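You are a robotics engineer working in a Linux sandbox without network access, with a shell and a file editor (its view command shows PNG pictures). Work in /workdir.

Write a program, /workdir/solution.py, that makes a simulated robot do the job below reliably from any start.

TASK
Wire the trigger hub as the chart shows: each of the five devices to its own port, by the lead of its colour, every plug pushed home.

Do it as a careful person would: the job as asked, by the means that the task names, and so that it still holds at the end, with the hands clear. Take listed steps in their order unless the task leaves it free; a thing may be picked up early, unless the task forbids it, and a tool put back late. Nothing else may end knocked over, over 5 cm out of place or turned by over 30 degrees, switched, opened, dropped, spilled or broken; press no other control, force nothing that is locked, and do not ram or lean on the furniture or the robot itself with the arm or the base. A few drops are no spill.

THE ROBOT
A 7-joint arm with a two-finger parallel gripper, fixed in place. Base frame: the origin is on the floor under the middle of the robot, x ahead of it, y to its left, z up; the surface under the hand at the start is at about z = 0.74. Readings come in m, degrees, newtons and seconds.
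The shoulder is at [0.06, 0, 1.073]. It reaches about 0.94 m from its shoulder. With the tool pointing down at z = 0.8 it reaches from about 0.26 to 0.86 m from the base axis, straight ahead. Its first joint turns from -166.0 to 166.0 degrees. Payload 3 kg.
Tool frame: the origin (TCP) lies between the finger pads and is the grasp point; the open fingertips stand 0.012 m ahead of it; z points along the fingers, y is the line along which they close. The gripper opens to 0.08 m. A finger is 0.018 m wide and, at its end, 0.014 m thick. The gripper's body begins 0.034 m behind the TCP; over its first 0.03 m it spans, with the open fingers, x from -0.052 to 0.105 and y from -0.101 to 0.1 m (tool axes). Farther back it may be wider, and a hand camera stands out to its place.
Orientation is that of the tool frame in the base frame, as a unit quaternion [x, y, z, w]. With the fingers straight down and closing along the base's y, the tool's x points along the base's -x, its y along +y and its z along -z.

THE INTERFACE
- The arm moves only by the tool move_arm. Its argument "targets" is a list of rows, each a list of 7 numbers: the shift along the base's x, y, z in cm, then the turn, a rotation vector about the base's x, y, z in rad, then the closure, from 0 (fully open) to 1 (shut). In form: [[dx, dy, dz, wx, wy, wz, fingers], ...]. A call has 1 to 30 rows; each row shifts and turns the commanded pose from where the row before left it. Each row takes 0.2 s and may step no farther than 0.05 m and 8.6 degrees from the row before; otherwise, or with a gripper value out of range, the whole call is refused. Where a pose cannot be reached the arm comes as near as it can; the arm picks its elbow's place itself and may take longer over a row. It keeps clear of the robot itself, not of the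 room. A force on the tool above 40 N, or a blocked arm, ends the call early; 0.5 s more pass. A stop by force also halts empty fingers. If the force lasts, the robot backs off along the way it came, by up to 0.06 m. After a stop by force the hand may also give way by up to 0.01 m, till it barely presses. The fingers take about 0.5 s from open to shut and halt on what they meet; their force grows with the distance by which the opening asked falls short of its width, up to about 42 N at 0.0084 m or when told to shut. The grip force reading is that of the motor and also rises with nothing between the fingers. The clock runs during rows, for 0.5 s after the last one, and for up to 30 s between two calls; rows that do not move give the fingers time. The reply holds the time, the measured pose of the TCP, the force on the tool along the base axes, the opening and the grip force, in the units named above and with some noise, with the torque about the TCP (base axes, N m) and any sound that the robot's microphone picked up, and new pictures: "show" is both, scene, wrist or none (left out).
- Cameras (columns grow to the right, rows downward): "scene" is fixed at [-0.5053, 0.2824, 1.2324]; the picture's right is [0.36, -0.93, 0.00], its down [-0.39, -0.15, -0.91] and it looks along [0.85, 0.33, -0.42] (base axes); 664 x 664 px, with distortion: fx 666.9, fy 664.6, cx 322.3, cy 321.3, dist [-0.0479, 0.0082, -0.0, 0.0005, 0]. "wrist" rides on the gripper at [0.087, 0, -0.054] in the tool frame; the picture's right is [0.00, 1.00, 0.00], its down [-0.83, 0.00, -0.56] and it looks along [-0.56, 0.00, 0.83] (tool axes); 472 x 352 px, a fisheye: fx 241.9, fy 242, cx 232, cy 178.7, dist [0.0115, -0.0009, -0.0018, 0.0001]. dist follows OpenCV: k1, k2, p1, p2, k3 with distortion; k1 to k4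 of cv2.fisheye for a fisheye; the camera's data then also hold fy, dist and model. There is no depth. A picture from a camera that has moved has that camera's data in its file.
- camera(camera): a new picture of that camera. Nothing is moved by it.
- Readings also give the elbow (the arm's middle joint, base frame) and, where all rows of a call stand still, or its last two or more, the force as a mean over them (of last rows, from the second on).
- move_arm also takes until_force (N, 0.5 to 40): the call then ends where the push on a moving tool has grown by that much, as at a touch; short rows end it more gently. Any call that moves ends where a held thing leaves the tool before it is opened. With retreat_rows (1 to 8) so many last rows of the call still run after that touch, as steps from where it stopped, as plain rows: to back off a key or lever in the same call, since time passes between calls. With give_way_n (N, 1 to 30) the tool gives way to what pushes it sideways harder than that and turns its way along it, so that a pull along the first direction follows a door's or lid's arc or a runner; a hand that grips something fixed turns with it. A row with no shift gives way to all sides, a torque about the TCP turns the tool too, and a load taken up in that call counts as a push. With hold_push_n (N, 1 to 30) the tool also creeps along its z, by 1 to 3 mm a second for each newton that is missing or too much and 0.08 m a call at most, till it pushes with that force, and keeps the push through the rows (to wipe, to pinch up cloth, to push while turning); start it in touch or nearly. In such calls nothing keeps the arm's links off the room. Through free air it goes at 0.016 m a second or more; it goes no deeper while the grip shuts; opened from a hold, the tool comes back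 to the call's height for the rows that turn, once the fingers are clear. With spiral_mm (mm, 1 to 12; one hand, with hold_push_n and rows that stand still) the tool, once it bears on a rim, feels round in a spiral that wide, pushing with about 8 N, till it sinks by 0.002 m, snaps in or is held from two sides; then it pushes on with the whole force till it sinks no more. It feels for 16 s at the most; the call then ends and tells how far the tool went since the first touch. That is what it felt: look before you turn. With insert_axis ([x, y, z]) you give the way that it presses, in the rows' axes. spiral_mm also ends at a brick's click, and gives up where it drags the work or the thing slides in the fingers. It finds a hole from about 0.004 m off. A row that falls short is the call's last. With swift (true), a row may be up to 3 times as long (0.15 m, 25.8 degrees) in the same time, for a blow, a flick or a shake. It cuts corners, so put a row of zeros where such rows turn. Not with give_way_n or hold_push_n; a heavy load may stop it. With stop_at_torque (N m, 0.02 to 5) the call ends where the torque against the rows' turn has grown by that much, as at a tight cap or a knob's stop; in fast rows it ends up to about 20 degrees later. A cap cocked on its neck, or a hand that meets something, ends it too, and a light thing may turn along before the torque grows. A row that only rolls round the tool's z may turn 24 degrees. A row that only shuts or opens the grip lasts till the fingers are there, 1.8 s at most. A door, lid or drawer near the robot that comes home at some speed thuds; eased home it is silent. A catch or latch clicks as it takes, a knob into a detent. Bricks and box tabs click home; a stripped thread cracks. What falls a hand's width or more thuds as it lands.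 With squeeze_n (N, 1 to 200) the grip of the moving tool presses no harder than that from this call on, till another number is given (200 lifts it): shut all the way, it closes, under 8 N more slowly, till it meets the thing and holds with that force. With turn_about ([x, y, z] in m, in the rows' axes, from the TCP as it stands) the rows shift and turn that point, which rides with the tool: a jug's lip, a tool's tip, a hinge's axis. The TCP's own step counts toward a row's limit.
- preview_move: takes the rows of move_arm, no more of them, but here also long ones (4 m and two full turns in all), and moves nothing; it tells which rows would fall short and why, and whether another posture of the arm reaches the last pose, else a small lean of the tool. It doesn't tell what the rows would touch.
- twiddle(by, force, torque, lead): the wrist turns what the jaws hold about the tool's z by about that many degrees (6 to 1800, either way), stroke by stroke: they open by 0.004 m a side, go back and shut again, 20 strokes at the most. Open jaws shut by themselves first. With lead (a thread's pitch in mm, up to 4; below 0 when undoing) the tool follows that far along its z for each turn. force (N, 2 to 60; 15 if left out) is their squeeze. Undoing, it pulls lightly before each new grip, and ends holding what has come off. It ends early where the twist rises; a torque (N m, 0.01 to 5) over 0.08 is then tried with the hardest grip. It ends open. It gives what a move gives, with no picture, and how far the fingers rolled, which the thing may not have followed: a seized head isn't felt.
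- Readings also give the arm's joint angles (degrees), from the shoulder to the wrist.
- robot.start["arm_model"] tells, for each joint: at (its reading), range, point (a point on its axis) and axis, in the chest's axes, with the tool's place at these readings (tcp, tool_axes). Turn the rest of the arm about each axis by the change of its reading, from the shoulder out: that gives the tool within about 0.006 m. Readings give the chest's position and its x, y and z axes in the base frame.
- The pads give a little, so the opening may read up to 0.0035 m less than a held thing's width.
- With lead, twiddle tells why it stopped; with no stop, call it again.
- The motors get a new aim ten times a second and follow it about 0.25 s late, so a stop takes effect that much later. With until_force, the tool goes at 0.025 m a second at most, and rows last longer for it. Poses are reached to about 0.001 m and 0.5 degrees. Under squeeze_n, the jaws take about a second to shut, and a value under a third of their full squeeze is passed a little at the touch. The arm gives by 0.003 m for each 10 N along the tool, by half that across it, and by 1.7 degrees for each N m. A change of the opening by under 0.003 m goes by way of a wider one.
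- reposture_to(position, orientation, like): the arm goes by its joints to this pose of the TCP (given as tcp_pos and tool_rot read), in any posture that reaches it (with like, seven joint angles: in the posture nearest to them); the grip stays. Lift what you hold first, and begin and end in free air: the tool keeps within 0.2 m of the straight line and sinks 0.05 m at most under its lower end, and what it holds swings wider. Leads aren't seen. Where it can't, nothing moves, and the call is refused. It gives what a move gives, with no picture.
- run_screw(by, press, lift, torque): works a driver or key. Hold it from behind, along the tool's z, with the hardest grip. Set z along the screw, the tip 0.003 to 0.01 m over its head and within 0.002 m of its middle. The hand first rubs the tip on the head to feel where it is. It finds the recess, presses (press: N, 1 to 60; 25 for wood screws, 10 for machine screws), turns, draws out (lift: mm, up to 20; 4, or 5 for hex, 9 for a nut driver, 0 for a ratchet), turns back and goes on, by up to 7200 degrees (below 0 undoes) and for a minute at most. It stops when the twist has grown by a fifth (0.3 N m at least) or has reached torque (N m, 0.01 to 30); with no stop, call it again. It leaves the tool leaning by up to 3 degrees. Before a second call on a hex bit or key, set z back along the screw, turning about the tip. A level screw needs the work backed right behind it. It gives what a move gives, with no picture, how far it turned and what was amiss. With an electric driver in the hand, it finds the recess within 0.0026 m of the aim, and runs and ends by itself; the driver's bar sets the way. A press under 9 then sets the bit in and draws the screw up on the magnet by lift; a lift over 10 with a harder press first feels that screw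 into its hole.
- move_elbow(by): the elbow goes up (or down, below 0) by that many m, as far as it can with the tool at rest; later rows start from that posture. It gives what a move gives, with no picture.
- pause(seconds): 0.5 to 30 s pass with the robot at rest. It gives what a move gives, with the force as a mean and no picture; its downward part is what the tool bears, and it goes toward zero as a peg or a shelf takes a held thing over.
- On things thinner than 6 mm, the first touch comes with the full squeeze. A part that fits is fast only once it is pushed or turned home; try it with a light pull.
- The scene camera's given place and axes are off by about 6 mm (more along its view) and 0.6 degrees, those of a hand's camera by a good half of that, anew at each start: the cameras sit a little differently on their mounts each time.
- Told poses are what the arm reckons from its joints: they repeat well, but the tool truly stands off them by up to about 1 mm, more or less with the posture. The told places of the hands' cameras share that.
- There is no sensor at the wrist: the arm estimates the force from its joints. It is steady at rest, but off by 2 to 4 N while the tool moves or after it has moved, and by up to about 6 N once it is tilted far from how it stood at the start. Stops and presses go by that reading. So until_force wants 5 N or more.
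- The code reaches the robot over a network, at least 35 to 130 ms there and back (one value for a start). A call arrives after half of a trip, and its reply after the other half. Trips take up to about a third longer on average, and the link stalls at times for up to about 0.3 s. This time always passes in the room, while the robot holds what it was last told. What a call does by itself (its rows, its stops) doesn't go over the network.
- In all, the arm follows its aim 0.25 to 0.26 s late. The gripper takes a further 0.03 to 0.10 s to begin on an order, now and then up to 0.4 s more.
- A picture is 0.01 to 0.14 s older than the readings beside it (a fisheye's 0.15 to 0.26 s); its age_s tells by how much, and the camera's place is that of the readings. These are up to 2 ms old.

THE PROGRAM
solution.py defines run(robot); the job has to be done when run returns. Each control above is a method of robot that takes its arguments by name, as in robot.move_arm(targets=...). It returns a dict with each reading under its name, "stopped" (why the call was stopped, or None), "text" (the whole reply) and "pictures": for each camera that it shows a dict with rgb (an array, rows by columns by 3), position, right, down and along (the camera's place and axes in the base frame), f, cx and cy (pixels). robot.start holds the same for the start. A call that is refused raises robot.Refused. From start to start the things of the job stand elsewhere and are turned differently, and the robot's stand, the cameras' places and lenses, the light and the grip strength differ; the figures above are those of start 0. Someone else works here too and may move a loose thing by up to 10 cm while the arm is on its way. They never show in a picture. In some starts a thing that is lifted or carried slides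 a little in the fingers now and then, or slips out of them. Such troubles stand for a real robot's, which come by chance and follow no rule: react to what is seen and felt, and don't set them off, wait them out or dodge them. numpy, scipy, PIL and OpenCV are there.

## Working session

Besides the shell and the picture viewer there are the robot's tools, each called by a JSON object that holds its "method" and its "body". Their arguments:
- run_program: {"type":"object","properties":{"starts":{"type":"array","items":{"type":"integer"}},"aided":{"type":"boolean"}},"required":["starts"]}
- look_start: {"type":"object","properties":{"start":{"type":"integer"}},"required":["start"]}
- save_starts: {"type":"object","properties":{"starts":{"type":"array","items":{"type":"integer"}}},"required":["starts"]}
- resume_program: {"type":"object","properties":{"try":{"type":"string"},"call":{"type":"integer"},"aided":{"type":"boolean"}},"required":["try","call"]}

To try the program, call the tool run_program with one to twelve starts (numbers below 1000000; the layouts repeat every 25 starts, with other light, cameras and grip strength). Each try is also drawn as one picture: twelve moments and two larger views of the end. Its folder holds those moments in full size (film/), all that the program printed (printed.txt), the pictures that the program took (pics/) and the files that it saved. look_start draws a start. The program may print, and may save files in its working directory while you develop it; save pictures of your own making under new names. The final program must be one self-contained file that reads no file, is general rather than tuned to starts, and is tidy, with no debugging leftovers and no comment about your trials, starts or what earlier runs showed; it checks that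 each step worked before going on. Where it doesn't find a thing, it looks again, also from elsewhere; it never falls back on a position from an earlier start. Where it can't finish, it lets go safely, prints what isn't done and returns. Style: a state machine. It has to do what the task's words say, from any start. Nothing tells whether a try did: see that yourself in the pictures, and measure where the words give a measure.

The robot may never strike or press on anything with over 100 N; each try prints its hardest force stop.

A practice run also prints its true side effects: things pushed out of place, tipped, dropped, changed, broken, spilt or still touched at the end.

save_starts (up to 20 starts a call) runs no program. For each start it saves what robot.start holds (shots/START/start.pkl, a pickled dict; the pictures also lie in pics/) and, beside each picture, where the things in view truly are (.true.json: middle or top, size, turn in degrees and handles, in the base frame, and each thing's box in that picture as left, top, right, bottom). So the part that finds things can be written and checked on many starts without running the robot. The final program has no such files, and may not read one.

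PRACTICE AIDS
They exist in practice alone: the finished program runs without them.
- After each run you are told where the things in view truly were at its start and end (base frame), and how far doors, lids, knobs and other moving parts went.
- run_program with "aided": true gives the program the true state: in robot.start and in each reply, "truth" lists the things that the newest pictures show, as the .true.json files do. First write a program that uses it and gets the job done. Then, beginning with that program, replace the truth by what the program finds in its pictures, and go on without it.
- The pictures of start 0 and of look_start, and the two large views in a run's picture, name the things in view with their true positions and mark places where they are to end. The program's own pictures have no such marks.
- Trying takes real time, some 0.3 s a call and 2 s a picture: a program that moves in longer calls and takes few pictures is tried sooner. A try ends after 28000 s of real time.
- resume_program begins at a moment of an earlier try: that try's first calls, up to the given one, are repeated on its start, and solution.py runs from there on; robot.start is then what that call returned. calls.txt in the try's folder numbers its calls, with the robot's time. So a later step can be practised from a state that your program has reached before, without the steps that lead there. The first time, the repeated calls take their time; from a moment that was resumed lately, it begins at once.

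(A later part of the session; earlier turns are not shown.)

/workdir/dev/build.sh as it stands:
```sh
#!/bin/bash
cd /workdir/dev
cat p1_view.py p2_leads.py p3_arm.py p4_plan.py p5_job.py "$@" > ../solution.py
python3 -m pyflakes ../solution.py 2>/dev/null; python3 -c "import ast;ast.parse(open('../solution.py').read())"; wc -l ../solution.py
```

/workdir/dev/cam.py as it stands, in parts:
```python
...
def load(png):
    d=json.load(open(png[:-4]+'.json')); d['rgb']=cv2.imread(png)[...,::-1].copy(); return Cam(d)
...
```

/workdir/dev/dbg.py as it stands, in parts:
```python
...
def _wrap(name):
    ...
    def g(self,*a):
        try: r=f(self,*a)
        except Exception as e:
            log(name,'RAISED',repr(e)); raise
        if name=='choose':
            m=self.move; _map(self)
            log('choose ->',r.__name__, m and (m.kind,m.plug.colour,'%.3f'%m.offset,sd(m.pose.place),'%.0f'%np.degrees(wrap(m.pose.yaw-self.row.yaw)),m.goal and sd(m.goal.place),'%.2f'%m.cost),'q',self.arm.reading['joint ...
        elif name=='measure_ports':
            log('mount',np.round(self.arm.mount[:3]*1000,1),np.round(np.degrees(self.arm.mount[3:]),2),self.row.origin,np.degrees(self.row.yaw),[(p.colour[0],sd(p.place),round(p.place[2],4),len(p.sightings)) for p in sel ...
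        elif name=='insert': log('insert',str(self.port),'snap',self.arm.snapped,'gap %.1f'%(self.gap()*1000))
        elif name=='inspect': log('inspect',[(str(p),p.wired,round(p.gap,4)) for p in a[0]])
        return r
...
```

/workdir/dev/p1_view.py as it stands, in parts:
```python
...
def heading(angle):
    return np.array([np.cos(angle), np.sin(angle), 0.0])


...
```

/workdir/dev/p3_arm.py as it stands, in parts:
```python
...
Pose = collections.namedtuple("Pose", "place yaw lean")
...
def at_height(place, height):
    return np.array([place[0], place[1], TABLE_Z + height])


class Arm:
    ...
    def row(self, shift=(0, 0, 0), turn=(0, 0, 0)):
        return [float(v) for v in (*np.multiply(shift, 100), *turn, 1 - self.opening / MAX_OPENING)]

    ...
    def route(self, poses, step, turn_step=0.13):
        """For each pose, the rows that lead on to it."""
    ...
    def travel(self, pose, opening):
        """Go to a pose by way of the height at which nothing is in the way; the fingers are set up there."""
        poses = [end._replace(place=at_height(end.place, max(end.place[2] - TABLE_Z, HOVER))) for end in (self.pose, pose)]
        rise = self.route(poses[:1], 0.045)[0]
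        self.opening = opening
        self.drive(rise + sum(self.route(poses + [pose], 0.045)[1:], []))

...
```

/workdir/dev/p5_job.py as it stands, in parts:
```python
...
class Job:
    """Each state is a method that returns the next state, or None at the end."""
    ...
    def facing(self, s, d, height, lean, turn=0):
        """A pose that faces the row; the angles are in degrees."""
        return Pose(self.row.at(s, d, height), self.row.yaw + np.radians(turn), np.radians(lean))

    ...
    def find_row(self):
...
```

```bash
cd /workdir && for r in 008_start8 008_start1 008_start3; do echo $r; grep -E "choose|reach|meet" runs/$r/log.txt | sed -e 's/choose -> //' | cut -c1-260; done; python3 - <<'E'
import json,glob
for i in range(12):
    T=json.load(open(glob.glob(f'shots/{i}/pics/*scene.true.json')[0]))
    T=T if isinstance(T,list) else T.get('things',T)
    print(i,[(t['name'],t['centre']) for t in T if 'plug' not in t['name'] and 'lead' not in t['name']][:2])
E
```

```text
008_start8
[37|54|p18] relay ('plug', 'green', '0.000', '(-0.272,0.246)', '-89', '(-0.340,0.365)', '0.03') q [95.9, -1.5, -120.7, 127.9, -9.0, 67.3, -19.8]
[50|78|p21] relay ('plug', 'green', '0.000', '(0.066,0.258)', '71', '(0.094,0.365)', '0.01') q [73.7, -6.1, -55.6, 133.1, 0.5, 66.4, 18.4]
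[58|91|p22]    send {} (0.083,0.324) h=0.0551 F [-0.8  1.1  2.5] w 0.0119 ["out of reach, approached as far as the arm can: row 7 (row 7: the arm would meet the robot's body; short by 0.021 m and 4.0 degrees)"]
[62|97|p22]    send {} (0.096,0.365) h=0.0481 F [2.8 0.5 3.3] w 0.0197 ['out of reach, approached as far as the arm can: row 1 (row 1: joint 4 at its end (1 is at the shoulder); short by 0.011 m and 0.0 degrees)']
[64|99|p23]    send {} (0.096,0.365) h=0.0480 F [ 2.8 -0.   0.9] w 0.0 ['out of reach, approached as far as the arm can: row 1 (row 1: joint 4 at its end (1 is at the shoulder); short by 0.032 m and 0.0 degrees)']
[66|100|p24]    send {} (0.096,0.365) h=0.0480 F [ 2.9 -0.1  0.9] w 0.0 ['out of reach, approached as far as the arm can: row 1 (row 1: joint 4 at its end (1 is at the shoulder); short by 0.032 m and 0.0 degrees)']
[68|102|p25]    send {} (0.096,0.365) h=0.0480 F [ 2.7 -0.4  0.7] w 0.0 ['out of reach, approached as far as the arm can: row 1 (row 1: joint 4 at its end (1 is at the shoulder); short by 0.032 m and 0.0 degrees)']
[70|104|p26]    send {} (0.096,0.365) h=0.0480 F [ 2.4 -0.   0.4] w 0.0 ['out of reach, approached as far as the arm can: row 1 (row 1: joint 4 at its end (1 is at the shoulder); short by 0.032 m and 0.0 degrees)']
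[72|106|p27]    send {} (0.096,0.365) h=0.0480 F [2.5 0.2 0.5] w 0.0 ['out of reach, approached as far as the arm can: row 1 (row 1: joint 4 at its end (1 is at the shoulder); short by 0.032 m and 0.0 degrees)']
[74|108|p28]    send {} (0.096,0.365) h=0.0480 F [2.1 0.2 0.7] w 0.0 ['out of reach, approached as far as the arm can: row 1 (row 1: joint 4 at its end (1 is at the shoulder); short by 0.032 m and 0.0 degrees)']
[76|109|p29]    send {} (0.096,0.365) h=0.0480 F [2.  0.2 0.7] w 0.0 ['out of reach, approached as far as the arm can: row 1 (row 1: joint 4 at its end (1 is at the shoulder); short by 0.032 m and 0.0 degrees)']
[78|111|p30]    send {} (0.096,0.365) h=0.0480 F [2.  0.1 0.6] w 0.0 ['out of reach, approached as far as the arm can: row 1 (row 1: joint 4 at its end (1 is at the shoulder); short by 0.032 m and 0.0 degrees)']
[79|112|p31] relay ('plug', 'red', '0.000', '(0.226,0.176)', '89', '(0.310,0.325)', '0.01') q [153.9, -7.1, -158.7, 172.2, -63.2, 2.9, -31.6]
[80|112|p31]    send {} (0.096,0.365) h=0.0480 F [1.6 0.3 1. ] w 0.0 ['out of reach, approached as far as the arm can: row 1 (row 1: joint 4 at its end (1 is at the shoulder); short by 0.032 m and 0.0 degrees)']
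[95|137|p34] relay ('plug', 'red', '0.000', '(-0.083,0.190)', '114', '(-0.122,0.325)', '0.03') q [71.3, -42.0, -86.5, 124.8, -44.0, 84.1, 7.6]
[111|164|p37] relay ('plug', 'purple', '0.000', '(0.138,0.151)', '99', '(0.080,0.285)', '0.41') q [100.3, -22.1, -79.8, 132.5, -16.0, 68.8, 32.3]
[127|190|p40] sweep ('sweep', 'purple', '0.000', '(-0.278,0.073)', '0', '(-0.278,0.135)', '1.00') q [69.4, -24.7, -89.5, 126.7, -30.6, 74.1, -2.5]
[141|209|p43] sweep ('sweep', 'purple', '0.030', '(-0.256,0.082)', '0', '(-0.256,0.135)', '1.66') q [93.6, -12.6, -74.5, 132.7, -6.6, 67.3, 24.7]
[153|229|p46] sweep ('sweep', 'purple', '0.038', '(-0.251,0.097)', '0', '(-0.251,0.135)', '1.74') q [79.8, -7.3, -61.5, 133.0, -1.3, 66.8, 20.0]
[164|248|p49] relay ('cord', 'purple', '0.094', '(-0.197,0.156)', '105', '(-0.241,0.285)', '1.77') q [47.8, -4.0, -30.1, 133.0, 3.7, 66.9, 15.8]
[178|272|p52] relay ('plug', 'purple', '0.000', '(-0.329,0.267)', '-74', '(-0.342,0.285)', '0.03') q [42.7, -3.9, -25.0, 133.1, 3.5, 66.8, 16.4]
[192|296|p55] sweep ('sweep', 'blue', '0.000', '(0.282,0.038)', '0', '(0.282,0.135)', '1.00') q [40.9, -3.5, -23.2, 132.8, 4.1, 67.1, 15.5]
[206|315|p58] sweep ('sweep', 'blue', '0.000', '(-0.144,0.069)', '0', '(-0.144,0.135)', '1.40') q [35.1, 0.7, -60.1, 128.6, -7.1, 66.6, -21.5]
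[220|334|p61] sweep ('sweep', 'blue', '0.030', '(0.252,0.041)', '0', '(0.252,0.135)', '1.66') q [39.6, -3.8, -22.0, 133.0, 4.0, 66.9, 15.6]
[234|354|p64] relay ('plug', 'blue', '0.000', '(0.284,0.148)', '95', '(0.310,0.245)', '0.01') q [69.2, -22.7, -89.9, 126.7, -28.8, 73.5, -4.1]
[250|380|p67] sweep ('sweep', 'blue', '0.000', '(-0.080,0.068)', '0', '(-0.080,0.135)', '1.00') q [70.9, -39.4, -86.9, 125.1, -41.9, 82.4, 6.2]
[264|398|p70] relay ('cord', 'blue', '0.070', '(-0.020,0.123)', '120', '(-0.052,0.245)', '1.54') q [101.1, -24.1, -80.3, 132.5, -18.1, 69.4, 34.0]
[277|423|p73] relay ('plug', 'yellow', '0.000', '(-0.282,0.197)', '70', '(-0.226,0.165)', '0.43') q [90.3, -11.8, -71.3, 133.2, -5.8, 66.6, 23.7]
[291|447|p76] sweep ('sweep', 'yellow', '0.030', '(0.151,0.022)', '0', '(0.151,0.135)', '1.66') q [82.7, -7.8, -64.4, 132.9, -1.7, 66.7, 20.9]
[302|466|p79] relay ('plug', 'yellow', '0.000', '(-0.214,0.228)', '61', '(-0.226,0.165)', '0.03') q [60.7, 6.7, -86.5, 128.5, -1.2, 66.4, -26.1]
[318|491|p82] relay ('plug', 'yellow', '0.000', '(0.200,0.138)', '89', '(0.211,0.165)', '0.01') q [111.1, 29.2, -98.6, 131.1, 31.7, 75.7, -7.2]
[331|515|p85] pick ('wire', 'yellow', '0.000', '(-0.208,0.169)', '-89', None, '-2.00') q [74.5, -3.1, -98.9, 128.3, -10.7, 67.3, -18.5]
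[338|527|p87]    send {} (-0.208,0.168) h=0.0291 F [1.2 0.5 1.1] w 0.0209 ['out of reach, approached as far as the arm can: row 1 (row 1: joint 2, 7 at its end (1 is at the shoulder); short by 0.003 m and 1.0 degrees)']
[363|568|p94] relay ('cord', 'yellow', '0.070', '(-0.188,0.072)', '-18', '(0.114,0.167)', '1.52') q [110.5, -62.1, -101.8, 112.6, -60.2, 79.6, 34.3]
[374|585|p99] relay ('cord', 'yellow', '0.086', '(-0.178,0.086)', '-24', '(0.099,0.162)', '1.68') q [111.8, -55.7, -105.7, 113.6, -54.9, 74.3, 31.3]
[385|601|p104] relay ('cord', 'yellow', '0.102', '(-0.176,0.102)', '-19', '(0.084,0.157)', '1.84') q [114.5, -49.1, -110.3, 114.0, -48.7, 69.9, 28.5]
008_start1
[37|50|p18] relay ('plug', 'green', '0.000', '(-0.266,0.192)', '-83', '(-0.340,0.365)', '0.03') q [94.1, -14.2, -125.6, 117.6, -21.4, 70.6, -20.8]
[50|74|p21] relay ('plug', 'green', '0.000', '(0.066,0.251)', '71', '(0.097,0.365)', '0.02') q [73.6, -16.6, -66.3, 136.0, -13.0, 68.5, 17.2]
[59|87|p22]    send {} (0.082,0.311) h=0.0556 F [-0.9  0.2  0.2] w 0.0116 ["out of reach, approached as far as the arm can: row 6 (row 6: the arm would meet the robot's body; short by 0.009 m and 1.0 degrees)"]
[63|93|p22]    send {} (0.097,0.366) h=0.0475 F [-0.3 -0.1  1.1] w 0.0196 ['out of reach, approached as far as the arm can: row 1 (row 1: joint 4 at its end (1 is at the shoulder); short by 0.011 m and 0.0 degrees)']
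[65|95|p23]    send {} (0.097,0.366) h=0.0476 F [0.1 0.5 1. ] w 0.0 ['out of reach, approached as far as the arm can: row 1 (row 1: joint 4 at its end (1 is at the shoulder); short by 0.032 m and 0.0 degrees)']
[67|97|p24]    send {} (0.097,0.366) h=0.0476 F [-0.2  0.3  1.2] w 0.0 ['out of reach, approached as far as the arm can: row 1 (row 1: joint 4 at its end (1 is at the shoulder); short by 0.032 m and 0.0 degrees)']
[69|99|p25]    send {} (0.097,0.366) h=0.0476 F [-0.4 -0.   1. ] w 0.0 ['out of reach, approached as far as the arm can: row 1 (row 1: joint 4 at its end (1 is at the shoulder); short by 0.032 m and 0.0 degrees)']
[71|100|p26]    send {} (0.097,0.366) h=0.0476 F [-0.4  0.3  1.3] w 0.0 ['out of reach, approached as far as the arm can: row 1 (row 1: joint 4 at its end (1 is at the shoulder); short by 0.032 m and 0.0 degrees)']
[73|102|p27]    send {} (0.097,0.366) h=0.0476 F [-0.7 -0.1  1. ] w 0.0 ['out of reach, approached as far as the arm can: row 1 (row 1: joint 4 at its end (1 is at the shoulder); short by 0.032 m and 0.0 degrees)']
[75|104|p28]    send {} (0.097,0.366) h=0.0476 F [-0.5 -0.1  1.1] w 0.0 ['out of reach, approached as far as the arm can: row 1 (row 1: joint 4 at its end (1 is at the shoulder); short by 0.032 m and 0.0 degrees)']
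[77|105|p29]    send {} (0.097,0.366) h=0.0476 F [-0.5  0.1  0.9] w 0.0 ['out of reach, approached as far as the arm can: row 1 (row 1: joint 4 at its end (1 is at the shoulder); short by 0.032 m and 0.0 degrees)']
[79|107|p30]    send {} (0.097,0.366) h=0.0476 F [-0.6 -0.2  1. ] w 0.0 ['out of reach, approached as far as the arm can: row 1 (row 1: joint 4 at its end (1 is at the shoulder); short by 0.032 m and 0.0 degrees)']
[81|108|p31]    send {} (0.097,0.366) h=0.0476 F [ 0.1 -0.1  1. ] w 0.0 ['out of reach, approached as far as the arm can: row 1 (row 1: joint 4 at its end (1 is at the shoulder); short by 0.032 m and 0.0 degrees)']
[83|110|p32]    send {} (0.097,0.366) h=0.0476 F [-0.1 -0.2  1.1] w 0.0 ['out of reach, approached as far as the arm can: row 1 (row 1: joint 4 at its end (1 is at the shoulder); short by 0.032 m and 0.0 degrees)']
[84|111|p33] relay ('plug', 'red', '0.000', '(0.308,0.191)', '90', '(-0.110,0.325)', '0.03') q [130.1, -7.6, -158.1, 171.7, -69.6, 2.9, -48.3]
[85|112|p33]    send {} (0.097,0.366) h=0.0476 F [0.1 0.2 1.1] w 0.0 ['out of reach, approached as far as the arm can: row 1 (row 1: joint 4 at its end (1 is at the shoulder); short by 0.032 m and 0.0 degrees)']
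[98|137|p36] relay ('plug', 'red', '0.000', '(-0.080,0.355)', '108', '(0.310,0.325)', '0.16') q [57.4, -10.8, -51.1, 136.5, -6.4, 67.3, 11.5]
[104|150|p37]    send {} (0.007,0.350) h=0.0551 F [-0.7  0.1  0.9] w 0.0116 ["out of reach, approached as far as the arm can: row 7 (row 7: the arm would meet the robot's body; short by 0.012 m and 1.0 degrees)"]
[111|165|p39] relay ('plug', 'red', '0.000', '(-0.106,0.234)', '-73', '(-0.126,0.325)', '0.03') q [75.2, -33.5, -100.5, 115.5, -39.5, 80.1, -7.4]
[127|191|p42] relay ('plug', 'purple', '0.000', '(0.138,0.145)', '95', '(0.080,0.285)', '0.42') q [77.0, -18.7, -69.3, 135.8, -15.3, 69.0, 19.0]
[142|216|p45] sweep ('sweep', 'purple', '0.000', '(-0.286,0.089)', '0', '(-0.286,0.135)', '1.00') q [29.3, 20.1, -67.5, 118.4, 8.6, 67.5, -43.1]
[154|234|p48] relay ('cord', 'purple', '0.038', '(-0.249,0.114)', '-78', '(-0.313,0.285)', '1.21') q [45.3, -8.3, -39.3, 136.2, -3.2, 67.2, 8.8]
[168|258|p51] sweep ('sweep', 'blue', '0.000', '(0.277,0.048)', '0', '(0.277,0.135)', '1.00') q [39.4, -7.7, -33.4, 136.1, -2.1, 67.2, 7.8]
[182|278|p54] sweep ('sweep', 'blue', '0.000', '(-0.151,0.064)', '0', '(-0.151,0.135)', '1.40') q [29.6, 20.4, -67.9, 118.3, 9.0, 67.7, -43.9]
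[194|296|p57] sweep ('sweep', 'blue', '0.030', '(0.247,0.050)', '0', '(0.247,0.135)', '1.66') q [45.4, -8.2, -39.2, 136.2, -3.4, 67.3, 8.9]
[208|319|p60] relay ('plug', 'blue', '0.000', '(0.278,0.145)', '95', '(0.310,0.245)', '0.01') q [96.6, -13.5, -128.2, 117.6, -20.6, 70.5, -21.3]
[221|342|p63] sweep ('sweep', 'blue', '0.000', '(-0.082,0.066)', '0', '(-0.082,0.135)', '1.00') q [75.9, -31.3, -102.0, 115.9, -37.8, 78.7, -8.8]
[233|360|p66] relay ('cord', 'blue', '0.046', '(-0.044,0.108)', '121', '(-0.079,0.245)', '1.29') q [80.6, -22.7, -72.5, 135.8, -18.9, 70.2, 22.2]
[249|386|p69] sweep ('sweep', 'yellow', '0.000', '(0.153,0.027)', '0', '(0.153,0.135)', '1.00') q [70.8, -15.5, -63.6, 136.4, -11.8, 68.0, 16.1]
[260|405|p72] relay ('plug', 'yellow', '0.000', '(0.126,0.132)', '133', '(0.194,0.165)', '0.03') q [81.3, -22.4, -110.1, 116.9, -30.1, 74.1, -14.1]
[276|433|p75] sweep ('sweep', 'yellow', '0.000', '(-0.207,0.025)', '0', '(-0.207,0.135)', '1.00') q [76.4, -30.9, -102.5, 115.8, -37.7, 78.7, -8.9]
[288|452|p78] relay ('plug', 'yellow', '0.000', '(-0.225,0.149)', '76', '(-0.240,0.165)', '0.03') q [80.5, -22.2, -72.3, 135.6, -18.7, 70.1, 22.1]
[301|474|p81] pick ('wire', 'yellow', '0.000', '(-0.235,0.166)', '-91', None, '-2.00') q [73.8, -17.0, -66.4, 136.2, -13.6, 68.5, 17.4]
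[331|523|p90] relay ('cord', 'yellow', '0.078', '(-0.180,0.078)', '-25', '(0.124,0.134)', '1.60') q [116.5, -38.1, -124.5, 111.9, -37.2, 63.4, 11.4]
[342|541|p95] relay ('cord', 'yellow', '0.094', '(-0.171,0.092)', '-28', '(0.108,0.130)', '1.76') q [36.5, 37.2, -54.1, 112.4, 30.3, 60.4, -33.3]
[353|559|p100] relay ('cord', 'yellow', '0.126', '(-0.131,0.096)', '-43', '(0.077,0.123)', '2.08') q [40.5, 41.0, -59.0, 112.0, 35.4, 62.7, -36.6]
[360|570|p103] relay ('plug', 'blue', '0.000', '(-0.130,0.247)', '90', '(-0.120,0.220)', '0.30') q [101.8, 37.6, -102.0, 134.1, 34.5, 78.0, -23.6]
[376|596|p106] pick ('wire', 'blue', '0.000', '(-0.115,0.220)', '-87', None, '-2.00') q [114.4, 18.4, -111.1, 135.6, 18.1, 70.1, -9.2]
[409|648|p115] relay ('cord', 'blue', '0.094', '(0.044,0.078)', '-22', '(-0.229,0.145)', '1.78') q [129.6, -75.8, -95.5, 107.5, -68.2, 87.6, 54.7]
008_start3
[37|55|p18] relay ('plug', 'green', '0.000', '(0.052,0.214)', '94', '(0.080,0.365)', '0.02') q [83.7, 25.6, -25.1, 96.2, 2.1, 75.1, -31.8]
[53|82|p21] relay ('plug', 'green', '0.000', '(-0.305,0.196)', '-64', '(-0.355,0.365)', '0.03') q [71.3, 23.9, -10.4, 96.1, -4.0, 75.4, -27.4]
[66|106|p24] relay ('plug', 'red', '0.000', '(-0.067,0.172)', '88', '(-0.110,0.325)', '0.03') q [94.1, 11.6, 1.4, 113.3, 1.6, 72.2, 4.5]
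[79|131|p27] relay ('plug', 'red', '0.000', '(0.284,0.172)', '68', '(0.324,0.325)', '0.01') q [83.9, 11.6, 12.1, 113.7, -0.8, 71.8, 6.5]
[95|157|p30] relay ('plug', 'purple', '0.000', '(-0.265,0.145)', '90', '(-0.340,0.285)', '0.03') q [59.1, 23.9, 3.8, 95.6, -9.5, 76.1, -23.7]
[110|182|p33] relay ('plug', 'purple', '0.000', '(0.059,0.146)', '68', '(0.093,0.285)', '0.02') q [71.0, 12.7, 25.9, 113.4, -3.5, 72.1, 8.8]
[126|208|p36] sweep ('sweep', 'blue', '0.000', '(0.150,0.079)', '0', '(0.150,0.135)', '1.00') q [41.9, 25.6, 24.1, 95.4, -17.6, 77.4, -18.5]
[137|226|p39] sweep ('sweep', 'blue', '0.000', '(-0.279,0.092)', '0', '(-0.279,0.135)', '1.40') q [40.7, 26.2, 25.6, 95.0, -18.2, 78.3, -17.9]
[151|245|p42] sweep ('sweep', 'blue', '0.030', '(0.120,0.078)', '0', '(0.120,0.135)', '1.66') q [53.8, 15.5, 44.5, 113.6, -8.8, 72.4, 12.5]
[165|266|p45] relay ('plug', 'blue', '0.000', '(0.153,0.145)', '96', '(0.310,0.245)', '0.02') q [33.7, 27.6, 34.1, 95.4, -22.0, 78.7, -15.7]
[181|293|p48] relay ('plug', 'blue', '0.000', '(-0.102,0.137)', '109', '(-0.126,0.245)', '0.03') q [34.3, 27.3, 33.5, 95.6, -22.0, 78.3, -15.7]
[195|317|p51] sweep ('sweep', 'yellow', '0.000', '(0.088,0.033)', '0', '(0.088,0.135)', '1.00') q [48.0, 17.4, 51.0, 113.4, -11.3, 72.8, 14.3]
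[209|338|p54] relay ('plug', 'yellow', '0.000', '(0.071,0.144)', '123', '(0.194,0.165)', '0.03') q [28.2, 30.1, 41.4, 94.6, -25.9, 80.4, -13.1]
[222|363|p57] sweep ('sweep', 'yellow', '0.000', '(-0.220,0.067)', '0', '(-0.220,0.135)', '1.00') q [28.7, 29.7, 40.7, 94.8, -25.6, 80.1, -13.2]
[235|382|p60] relay ('plug', 'yellow', '0.000', '(-0.227,0.148)', '83', '(-0.238,0.165)', '0.03') q [39.6, 21.3, 60.6, 113.3, -15.8, 73.7, 17.8]
[249|405|p63] pick ('wire', 'yellow', '0.000', '(-0.231,0.165)', '-90', None, '-2.00') q [41.4, 20.7, 58.7, 113.0, -15.1, 73.7, 17.4]
[278|450|p72] sweep ('sweep', 'yellow', '0.078', '(-0.173,0.044)', '0', '(-0.173,0.135)', '2.14') q [47.3, 50.6, 44.7, 83.0, -36.2, 73.8, 8.6]
[290|469|p77] relay ('cord', 'yellow', '0.078', '(-0.184,0.076)', '-23', '(0.124,0.134)', '1.60') q [47.6, 50.5, 44.2, 82.9, -35.4, 73.8, 8.1]
[301|486|p82] relay ('cord', 'yellow', '0.094', '(-0.176,0.090)', '-23', '(0.108,0.130)', '1.76') q [47.5, 50.8, 44.6, 82.7, -35.8, 74.1, 8.4]
[312|503|p87] pick ('wire', 'blue', '0.000', '(-0.118,0.244)', '-90', None, '-2.00') q [48.0, 50.3, 43.8, 82.9, -35.3, 73.7, 8.1]
[341|550|p96] relay ('cord', 'blue', '0.094', '(0.043,0.076)', '-23', '(-0.229,0.145)', '1.78') q [73.1, 51.3, 42.3, 80.5, -29.7, 72.8, 29.0]
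[352|567|p101] relay ('cord', 'blue', '0.110', '(0.049,0.089)', '-26', '(-0.214,0.141)', '1.94') q [72.4, 51.6, 43.4, 80.7, -30.8, 72.8, 29.4]
[363|584|p106] relay ('cord', 'blue', '0.126', '(0.056,0.104)', '-28', '(-0.199,0.136)', '2.10') q [71.1, 52.3, 45.4, 80.9, -32.3, 73.1, 30.3]
0 []
1 []
2 []
3 []
4 []
5 [('wiring chart', [0.07, 0.918, 0.873])]
6 []
7 []
8 [('new element', [0.555, -0.565, 0.765])]
9 []
10 []
11 []
```

```bash
cd /workdir && cat > dev/e3.py <<'E'

def run(robot):
    J=Job(robot); arm=J.arm
    q=lambda: arm.reading['joint angles']
    J.find_row()
    print(J.row.origin,np.degrees(J.row.yaw),q(),arm.reading['elbow'])
    r=robot.move_elbow(by=0.3); arm.reading=r; print('elbow',q(),r['elbow'],r['time_s'],r['text'][-300:].replace('\n',' | '))
    for s in (0.18,-0.18,0.18):
        arm.travel(J.facing(s,0.205,0.25,-17),0.0); print('look',q(),arm.reading['elbow'],arm.reading['time_s'])
        r=robot.move_elbow(by=0.3); arm.reading=r; print('  elbow',q(),r['elbow'],r['time_s'],r['tcp_pos'])
    if abs(J.row.yaw)<0.5:
        for yaw,lean in ((90,0),(0,0),(-90,0),(-90,25),(0,25)):
            arm.travel(Pose(at_height([0.45,0,0],0.145),np.radians(yaw),np.radians(lean)),0.0)
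            r=robot.move_elbow(by=0.3); arm.reading=r; print(yaw,lean,q())
            for h in (0.014,0.055,0.145):
                rows=[arm.row((0,0,h-0.145))]+[arm.row((-0.01,0,0))]*22
                print('   ',h,robot.preview_move(targets=rows)['text'][:170].replace('\n',' '))
    else:
        for lean,back in ((25,.021),(27.5,.024),(30,.027)):
            p=J.facing(-0.325,0.05,0.041,lean)
            arm.travel(p._replace(place=at_height(p.place+np.array([0,-0.05,0]),0.145)),0.0)
            r=robot.move_elbow(by=0.3); arm.reading=r; print(lean,q())
            rows=sum(arm.route([p],0.15),[]); n=len(rows)
            rows+=[arm.row(0.002*heading(J.row.yaw))]*26
            print('   ',n,robot.preview_move(targets=rows)['text'][:250].replace('\n',' '))
E
dev/build.sh e3.py
```

```text
1145 ../solution.py
```

{"method": "run_program", "body": {"starts": [0,1], "aided": true}}

```text
start 0: the program ran to its end; ended at 29 s after 18 calls; force stops 0; side effects: none; picture: runs/009_start0/film.png
truly, at the start (base frame, m): blue lead middle [0.148, 0.669, 0.743]; blue plug middle [-0.066, 0.685, 0.746], turned 85.0 degrees; blue plug middle [0.363, 0.653, 0.746], turned -93.0 degrees; red lead middle [0.297, 0.616, 0.745]; red plug middle [0.083, 0.617, 0.746], turned -92.0 degrees; red plug middle [0.511, 0.632, 0.746], turned 95.0 degrees; yellow lead middle [0.231, 0.68, 0.743]; yellow plug middle [0.446, 0.665, 0.746], turned -93.0 degrees; yellow plug middle [0.017, 0.709, 0.746], turned 79.0 degrees; green lead middle [0.344, 0.506, 0.743]; green plug middle [0.557, 0.494, 0.746], turned -93.0 degrees; green plug middle [0.13, 0.519, 0.746], turned 87.0 degrees; purple lead middle [0.19, 0.576, 0.743]; purple plug middle [0.403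, 0.59, 0.746], turned -84.0 degrees; purple plug middle [-0.022, 0.563, 0.746], turned 89.0 degrees
truly, at the end (base frame, m): blue lead middle [0.148, 0.669, 0.743]; blue plug middle [-0.066, 0.685, 0.746], turned 85.0 degrees; blue plug middle [0.363, 0.653, 0.746], turned -93.0 degrees; red lead middle [0.297, 0.616, 0.745]; red plug middle [0.083, 0.617, 0.746], turned -92.0 degrees; red plug middle [0.511, 0.632, 0.746], turned 95.0 degrees; yellow lead middle [0.231, 0.68, 0.743]; yellow plug middle [0.446, 0.665, 0.746], turned -93.0 degrees; yellow plug middle [0.017, 0.709, 0.746], turned 79.0 degrees; green lead middle [0.344, 0.506, 0.743]; green plug middle [0.557, 0.494, 0.746], turned -93.0 degrees; green plug middle [0.13, 0.519, 0.746], turned 87.0 degrees; purple lead middle [0.19, 0.576, 0.743]; purple plug middle [0.403, 0.59, 0.746], turned -84.0 degrees; purple plug middle [-0.022, 0.563, 0.746], turned 89.0 degrees; new element middle [0.765, 0.605, 0.765], turned 0.0 degrees
[0.23773159 0.72841573 0.74      ] 90.0251524113295 [64.0, 17.9, 8.3, 106.8, -6.5, 65.1, -15.1] [0.126, 0.162, 1.349]
elbow [64.0, 17.9, 8.3, 106.8, -6.5, 65.1, -15.1] [0.1259, 0.162, 1.3478] 8.8 -0.05, -0.12, 0.1] | grip_width: 0.08 | gripper_force: 0.0 | joint angles: [64.0, 17.9, 8.3, 106.8, -6.5, 65.1, -15.1] | elbow: [0.1259, 0.162, 1.3478] | out of reach, approached as far as the arm can: row 1 | chest position: [-0.0001, 0.0, 1.0729] | chest axes: [[1.0, 0.0, 0.0], [0.0, 1.0, 0.0], [0.0, 0.0, 1.0]]
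look [73.1, 11.2, 17.9, 114.6, -3.0, 71.9, 2.5] [0.076, 0.1399, 1.3679] 10.8
  elbow [73.1, 11.2, 17.9, 114.6, -2.9, 71.9, 2.4] [0.076, 0.1399, 1.3679] 11.7 [0.058, 0.5237, 0.99]
look [56.0, 27.9, 2.7, 89.5, -10.4, 77.4, -27.8] [0.18, 0.1851, 1.3141] 14.4
  elbow [56.0, 27.9, 2.7, 89.5, -10.4, 77.3, -27.8] [0.18, 0.1851, 1.3141] 15.2 [0.4184, 0.5234, 0.9897]
look [74.3, 11.0, 16.8, 114.9, -3.2, 71.6, 2.8] [0.0738, 0.139, 1.368] 18.0
  elbow [74.3, 11.0, 16.8, 114.9, -3.1, 71.6, 2.7] [0.0738, 0.139, 1.368] 18.8 [0.0574, 0.5235, 0.9896]
25 [40.6, 51.4, 12.4, 75.2, 12.4, 36.3, -52.2]
    1 would fall short: row 13, 14, 15, 16, 17, 18, 19, 20, 21, 22, 23, 24, 25, 26, 27 (row 13: the arm is stretched; short by 0.004 m and 0.0 degrees; no clear posture reaches the last pose from here)
27.5 [38.8, 51.2, 14.4, 77.2, 14.2, 33.3, -54.7]
    1 would fall short: row 15, 16, 17, 18, 19, 20, 21, 22, 23, 24, 25, 26, 27 (row 15: the arm is stretched; short by 0.004 m and 0.0 degrees; no clear posture reaches the last pose from here)
30 [37.3, 50.9, 16.3, 78.8, 15.8, 30.5, -56.5]
    1 would fall short: row 18, 19, 20, 21, 22, 23, 24, 25, 26, 27 (row 18: the arm is stretched; short by 0.004 m and 0.0 degrees; no clear posture reaches the last pose from here)

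start 1: the program ran to its end; ended at 44 s after 34 calls; force stops 0; side effects: none; picture: runs/009_start1/film.png
truly, at the start (base frame, m): blue lead middle [0.61, -0.072, 0.743]; blue plug middle [0.617, 0.143, 0.746], turned -2.0 degrees; blue plug middle [0.6, -0.287, 0.746], turned 178.0 degrees; red lead middle [0.506, -0.038, 0.743]; red plug middle [0.49, 0.175, 0.746], turned 4.0 degrees; red plug middle [0.522, -0.251, 0.746], turned -176.0 degrees; yellow lead middle [0.644, -0.196, 0.743]; yellow plug middle [0.647, -0.412, 0.746], turned -179.0 degrees; yellow plug middle [0.641, 0.02, 0.746], turned 1.0 degrees; green lead middle [0.458, -0.19, 0.743]; green plug middle [0.488, -0.402, 0.746], turned -172.0 degrees; green plug middle [0.429, 0.022, 0.746], turned 8.0 degrees; purple lead middle [0.555, -0.211, 0.743]; purple plug middle [0.572, -0.423, 0.746], turned -175.0 degrees; purple plug middle [0.536, 0.002, 0.746], turned 5.0 degrees
truly, at the end (base frame, m): blue lead middle [0.61, -0.072, 0.743]; blue plug middle [0.617, 0.143, 0.746], turned -2.0 degrees; blue plug middle [0.6, -0.287, 0.746], turned 178.0 degrees; red lead middle [0.506, -0.038, 0.743]; red plug middle [0.49, 0.175, 0.746], turned 4.0 degrees; red plug middle [0.522, -0.251, 0.746], turned -176.0 degrees; yellow lead middle [0.644, -0.196, 0.743]; yellow plug middle [0.647, -0.412, 0.746], turned -179.0 degrees; yellow plug middle [0.641, 0.02, 0.746], turned 1.0 degrees; green lead middle [0.458, -0.19, 0.743]; green plug middle [0.488, -0.402, 0.746], turned -172.0 degrees; green plug middle [0.429, 0.022, 0.746], turned 8.0 degrees; purple lead middle [0.555, -0.211, 0.743]; purple plug middle [0.572, -0.423, 0.746], turned -175.0 degrees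; purple plug middle [0.536, 0.002, 0.746], turned 5.0 degrees
 21, 22, 23 (row 15: joint 2, 4 at its end (1 is at the shoulder); short by 0.008 m and 0.0 degrees; another posture of the a
0 0 [7.6, -5.5, -7.9, 158.1, -1.6, 27.2, 1.2]
    0.014 would fall short: row 20, 21, 22, 23 (row 20: joint 4, 6 at its end (1 is at the shoulder); short by 0.012 m and 0.0 degrees; no clear posture reaches the last pose from 
    0.055 would fall short: row 17, 18, 19, 20, 21, 22, 23 (row 17: joint 4 at its end (1 is at the shoulder); short by 0.003 m and 0.0 degrees; no clear posture reaches the last p
    0.145 would fall short: row 15, 16, 17, 18, 19, 20, 21, 22, 23 (row 15: joint 4 at its end (1 is at the shoulder); short by 0.009 m and 0.0 degrees; another posture of the arm 
-90 0 [0.5, -5.4, -0.6, 158.1, -0.5, 27.4, 90.5]
    0.014 would fall short: row 21, 22, 23 (row 21: the arm would meet the robot's body; short by 0.013 m and 0.0 degrees; no clear posture reaches the last pose from here; it does
    0.055 would fall short: row 17, 18, 19, 20, 21, 22, 23 (row 17: joint 4 at its end (1 is at the shoulder); short by 0.003 m and 0.0 degrees; no clear posture reaches the last p
    0.145 would fall short: row 15, 16, 17, 18, 19, 20, 21, 22, 23 (row 15: joint 4 at its end (1 is at the shoulder); short by 0.009 m and 0.0 degrees; another posture of the arm 
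-90 25 [-69.9, -16.7, 79.8, 156.2, -15.3, 31.5, 112.3]
    0.014 would fall short: row 21, 22, 23 (row 21: the arm would meet the robot's body; short by 0.012 m and 0.0 degrees; no clear posture reaches the last pose from here; it does
    0.055 would fall short: row 18, 19, 20, 21, 22, 23 (row 18: joint 4 at its end (1 is at the shoulder); short by 0.004 m and 0.0 degrees; no clear posture reaches the last pose 
    0.145 would fall short: row 16, 17, 18, 19, 20, 21, 22, 23 (row 16: joint 4 at its end (1 is at the shoulder); short by 0.008 m and 0.0 degrees; no clear posture reaches the la
0 25 [-71.4, -10.1, 88.1, 157.1, 103.3, 2.3, -84.1]
    0.014 would fall short: row 19, 20, 21, 22, 23 (row 19: the arm would meet the robot's body; short by 0.012 m and 0.0 degrees; no clear posture reaches the last pose from here)
    0.055 would fall short: row 14, 15, 16, 17, 18, 19, 20, 21, 22, 23 (row 14: the arm would meet the robot's body; short by 0.01 m and 0.0 degrees; no clear posture reaches the l
    0.145 would fall short: row 19, 20, 21, 22, 23 (row 19: joint 4, 5 at its end (1 is at the shoulder); short by 0.012 m and 0.0 degrees; no clear posture reaches the last pose f
```

```bash
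cd /workdir && cut -c1-220 runs/009_start1/printed.txt | head -16
```

```text
[ 0.68391572 -0.13838872  0.74      ] 0.7836238571913456 [1.7, -2.8, -20.6, 134.3, -4.8, 57.8, -16.3] [0.122, -0.0271, 1.3919]
elbow [1.7, -2.8, -20.6, 134.3, -4.8, 57.8, -16.3] [0.122, -0.0271, 1.3919] 7.5 0.02, -0.05] | grip_width: 0.0801 | gripper_force: 0.0 | joint angles: [1.7, -2.8, -20.6, 134.3, -4.8, 57.8, -16.3] | elbow: [0.122, -0.0271
look [12.3, -6.4, -7.3, 136.2, 0.4, 67.3, 4.2] [0.1068, 0.0, 1.396] 9.4
  elbow [12.3, -6.4, -7.3, 136.2, 0.4, 67.3, 4.1] [0.1068, 0.0, 1.396] 10.3 [0.4761, 0.0392, 0.9901]
look [-9.0, 10.9, -26.2, 116.5, -5.8, 67.7, -33.3] [0.185, -0.057, 1.369] 13.2
  elbow [-9.0, 10.8, -26.2, 116.5, -5.8, 67.6, -33.3] [0.185, -0.057, 1.369] 14.1 [0.4816, -0.3209, 0.9902]
look [10.6, -6.6, -5.7, 136.4, 0.7, 66.9, 4.0] [0.1062, 0.0002, 1.3958] 16.8
  elbow [10.6, -6.6, -5.7, 136.4, 0.8, 66.9, 4.0] [0.1062, 0.0002, 1.3958] 17.6 [0.4767, 0.0392, 0.9903]
90 0 [14.6, -5.7, -15.2, 158.1, -3.8, 27.4, -87.3]
    0.014 would fall short: row 20, 21, 22, 23 (row 20: joint 4, 6 at its end (1 is at the shoulder); short by 0.012 m and 0.0 degrees; no clear posture reaches the last pose from 
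    0.055 would fall short: row 17, 18, 19, 20, 21, 22, 23 (row 17: joint 4 at its end (1 is at the shoulder); short by 0.003 m and 0.0 degrees; no clear posture reaches the last p
    0.145 would fall short: row 15, 16, 17, 18, 19, 20, 21, 22, 23 (row 15: joint 2, 4 at its end (1 is at the shoulder); short by 0.008 m and 0.0 degrees; another posture of the a
0 0 [7.6, -5.5, -7.9, 158.1, -1.6, 27.2, 1.2]
    0.014 would fall short: row 20, 21, 22, 23 (row 20: joint 4, 6 at its end (1 is at the shoulder); short by 0.012 m and 0.0 degrees; no clear posture reaches the last pose from 
    0.055 would fall short: row 17, 18, 19, 20, 21, 22, 23 (row 17: joint 4 at its end (1 is at the shoulder); short by 0.003 m and 0.0 degrees; no clear posture reaches the last p
    0.145 would fall short: row 15, 16, 17, 18, 19, 20, 21, 22, 23 (row 15: joint 4 at its end (1 is at the shoulder); short by 0.009 m and 0.0 degrees; another posture of the arm 
```

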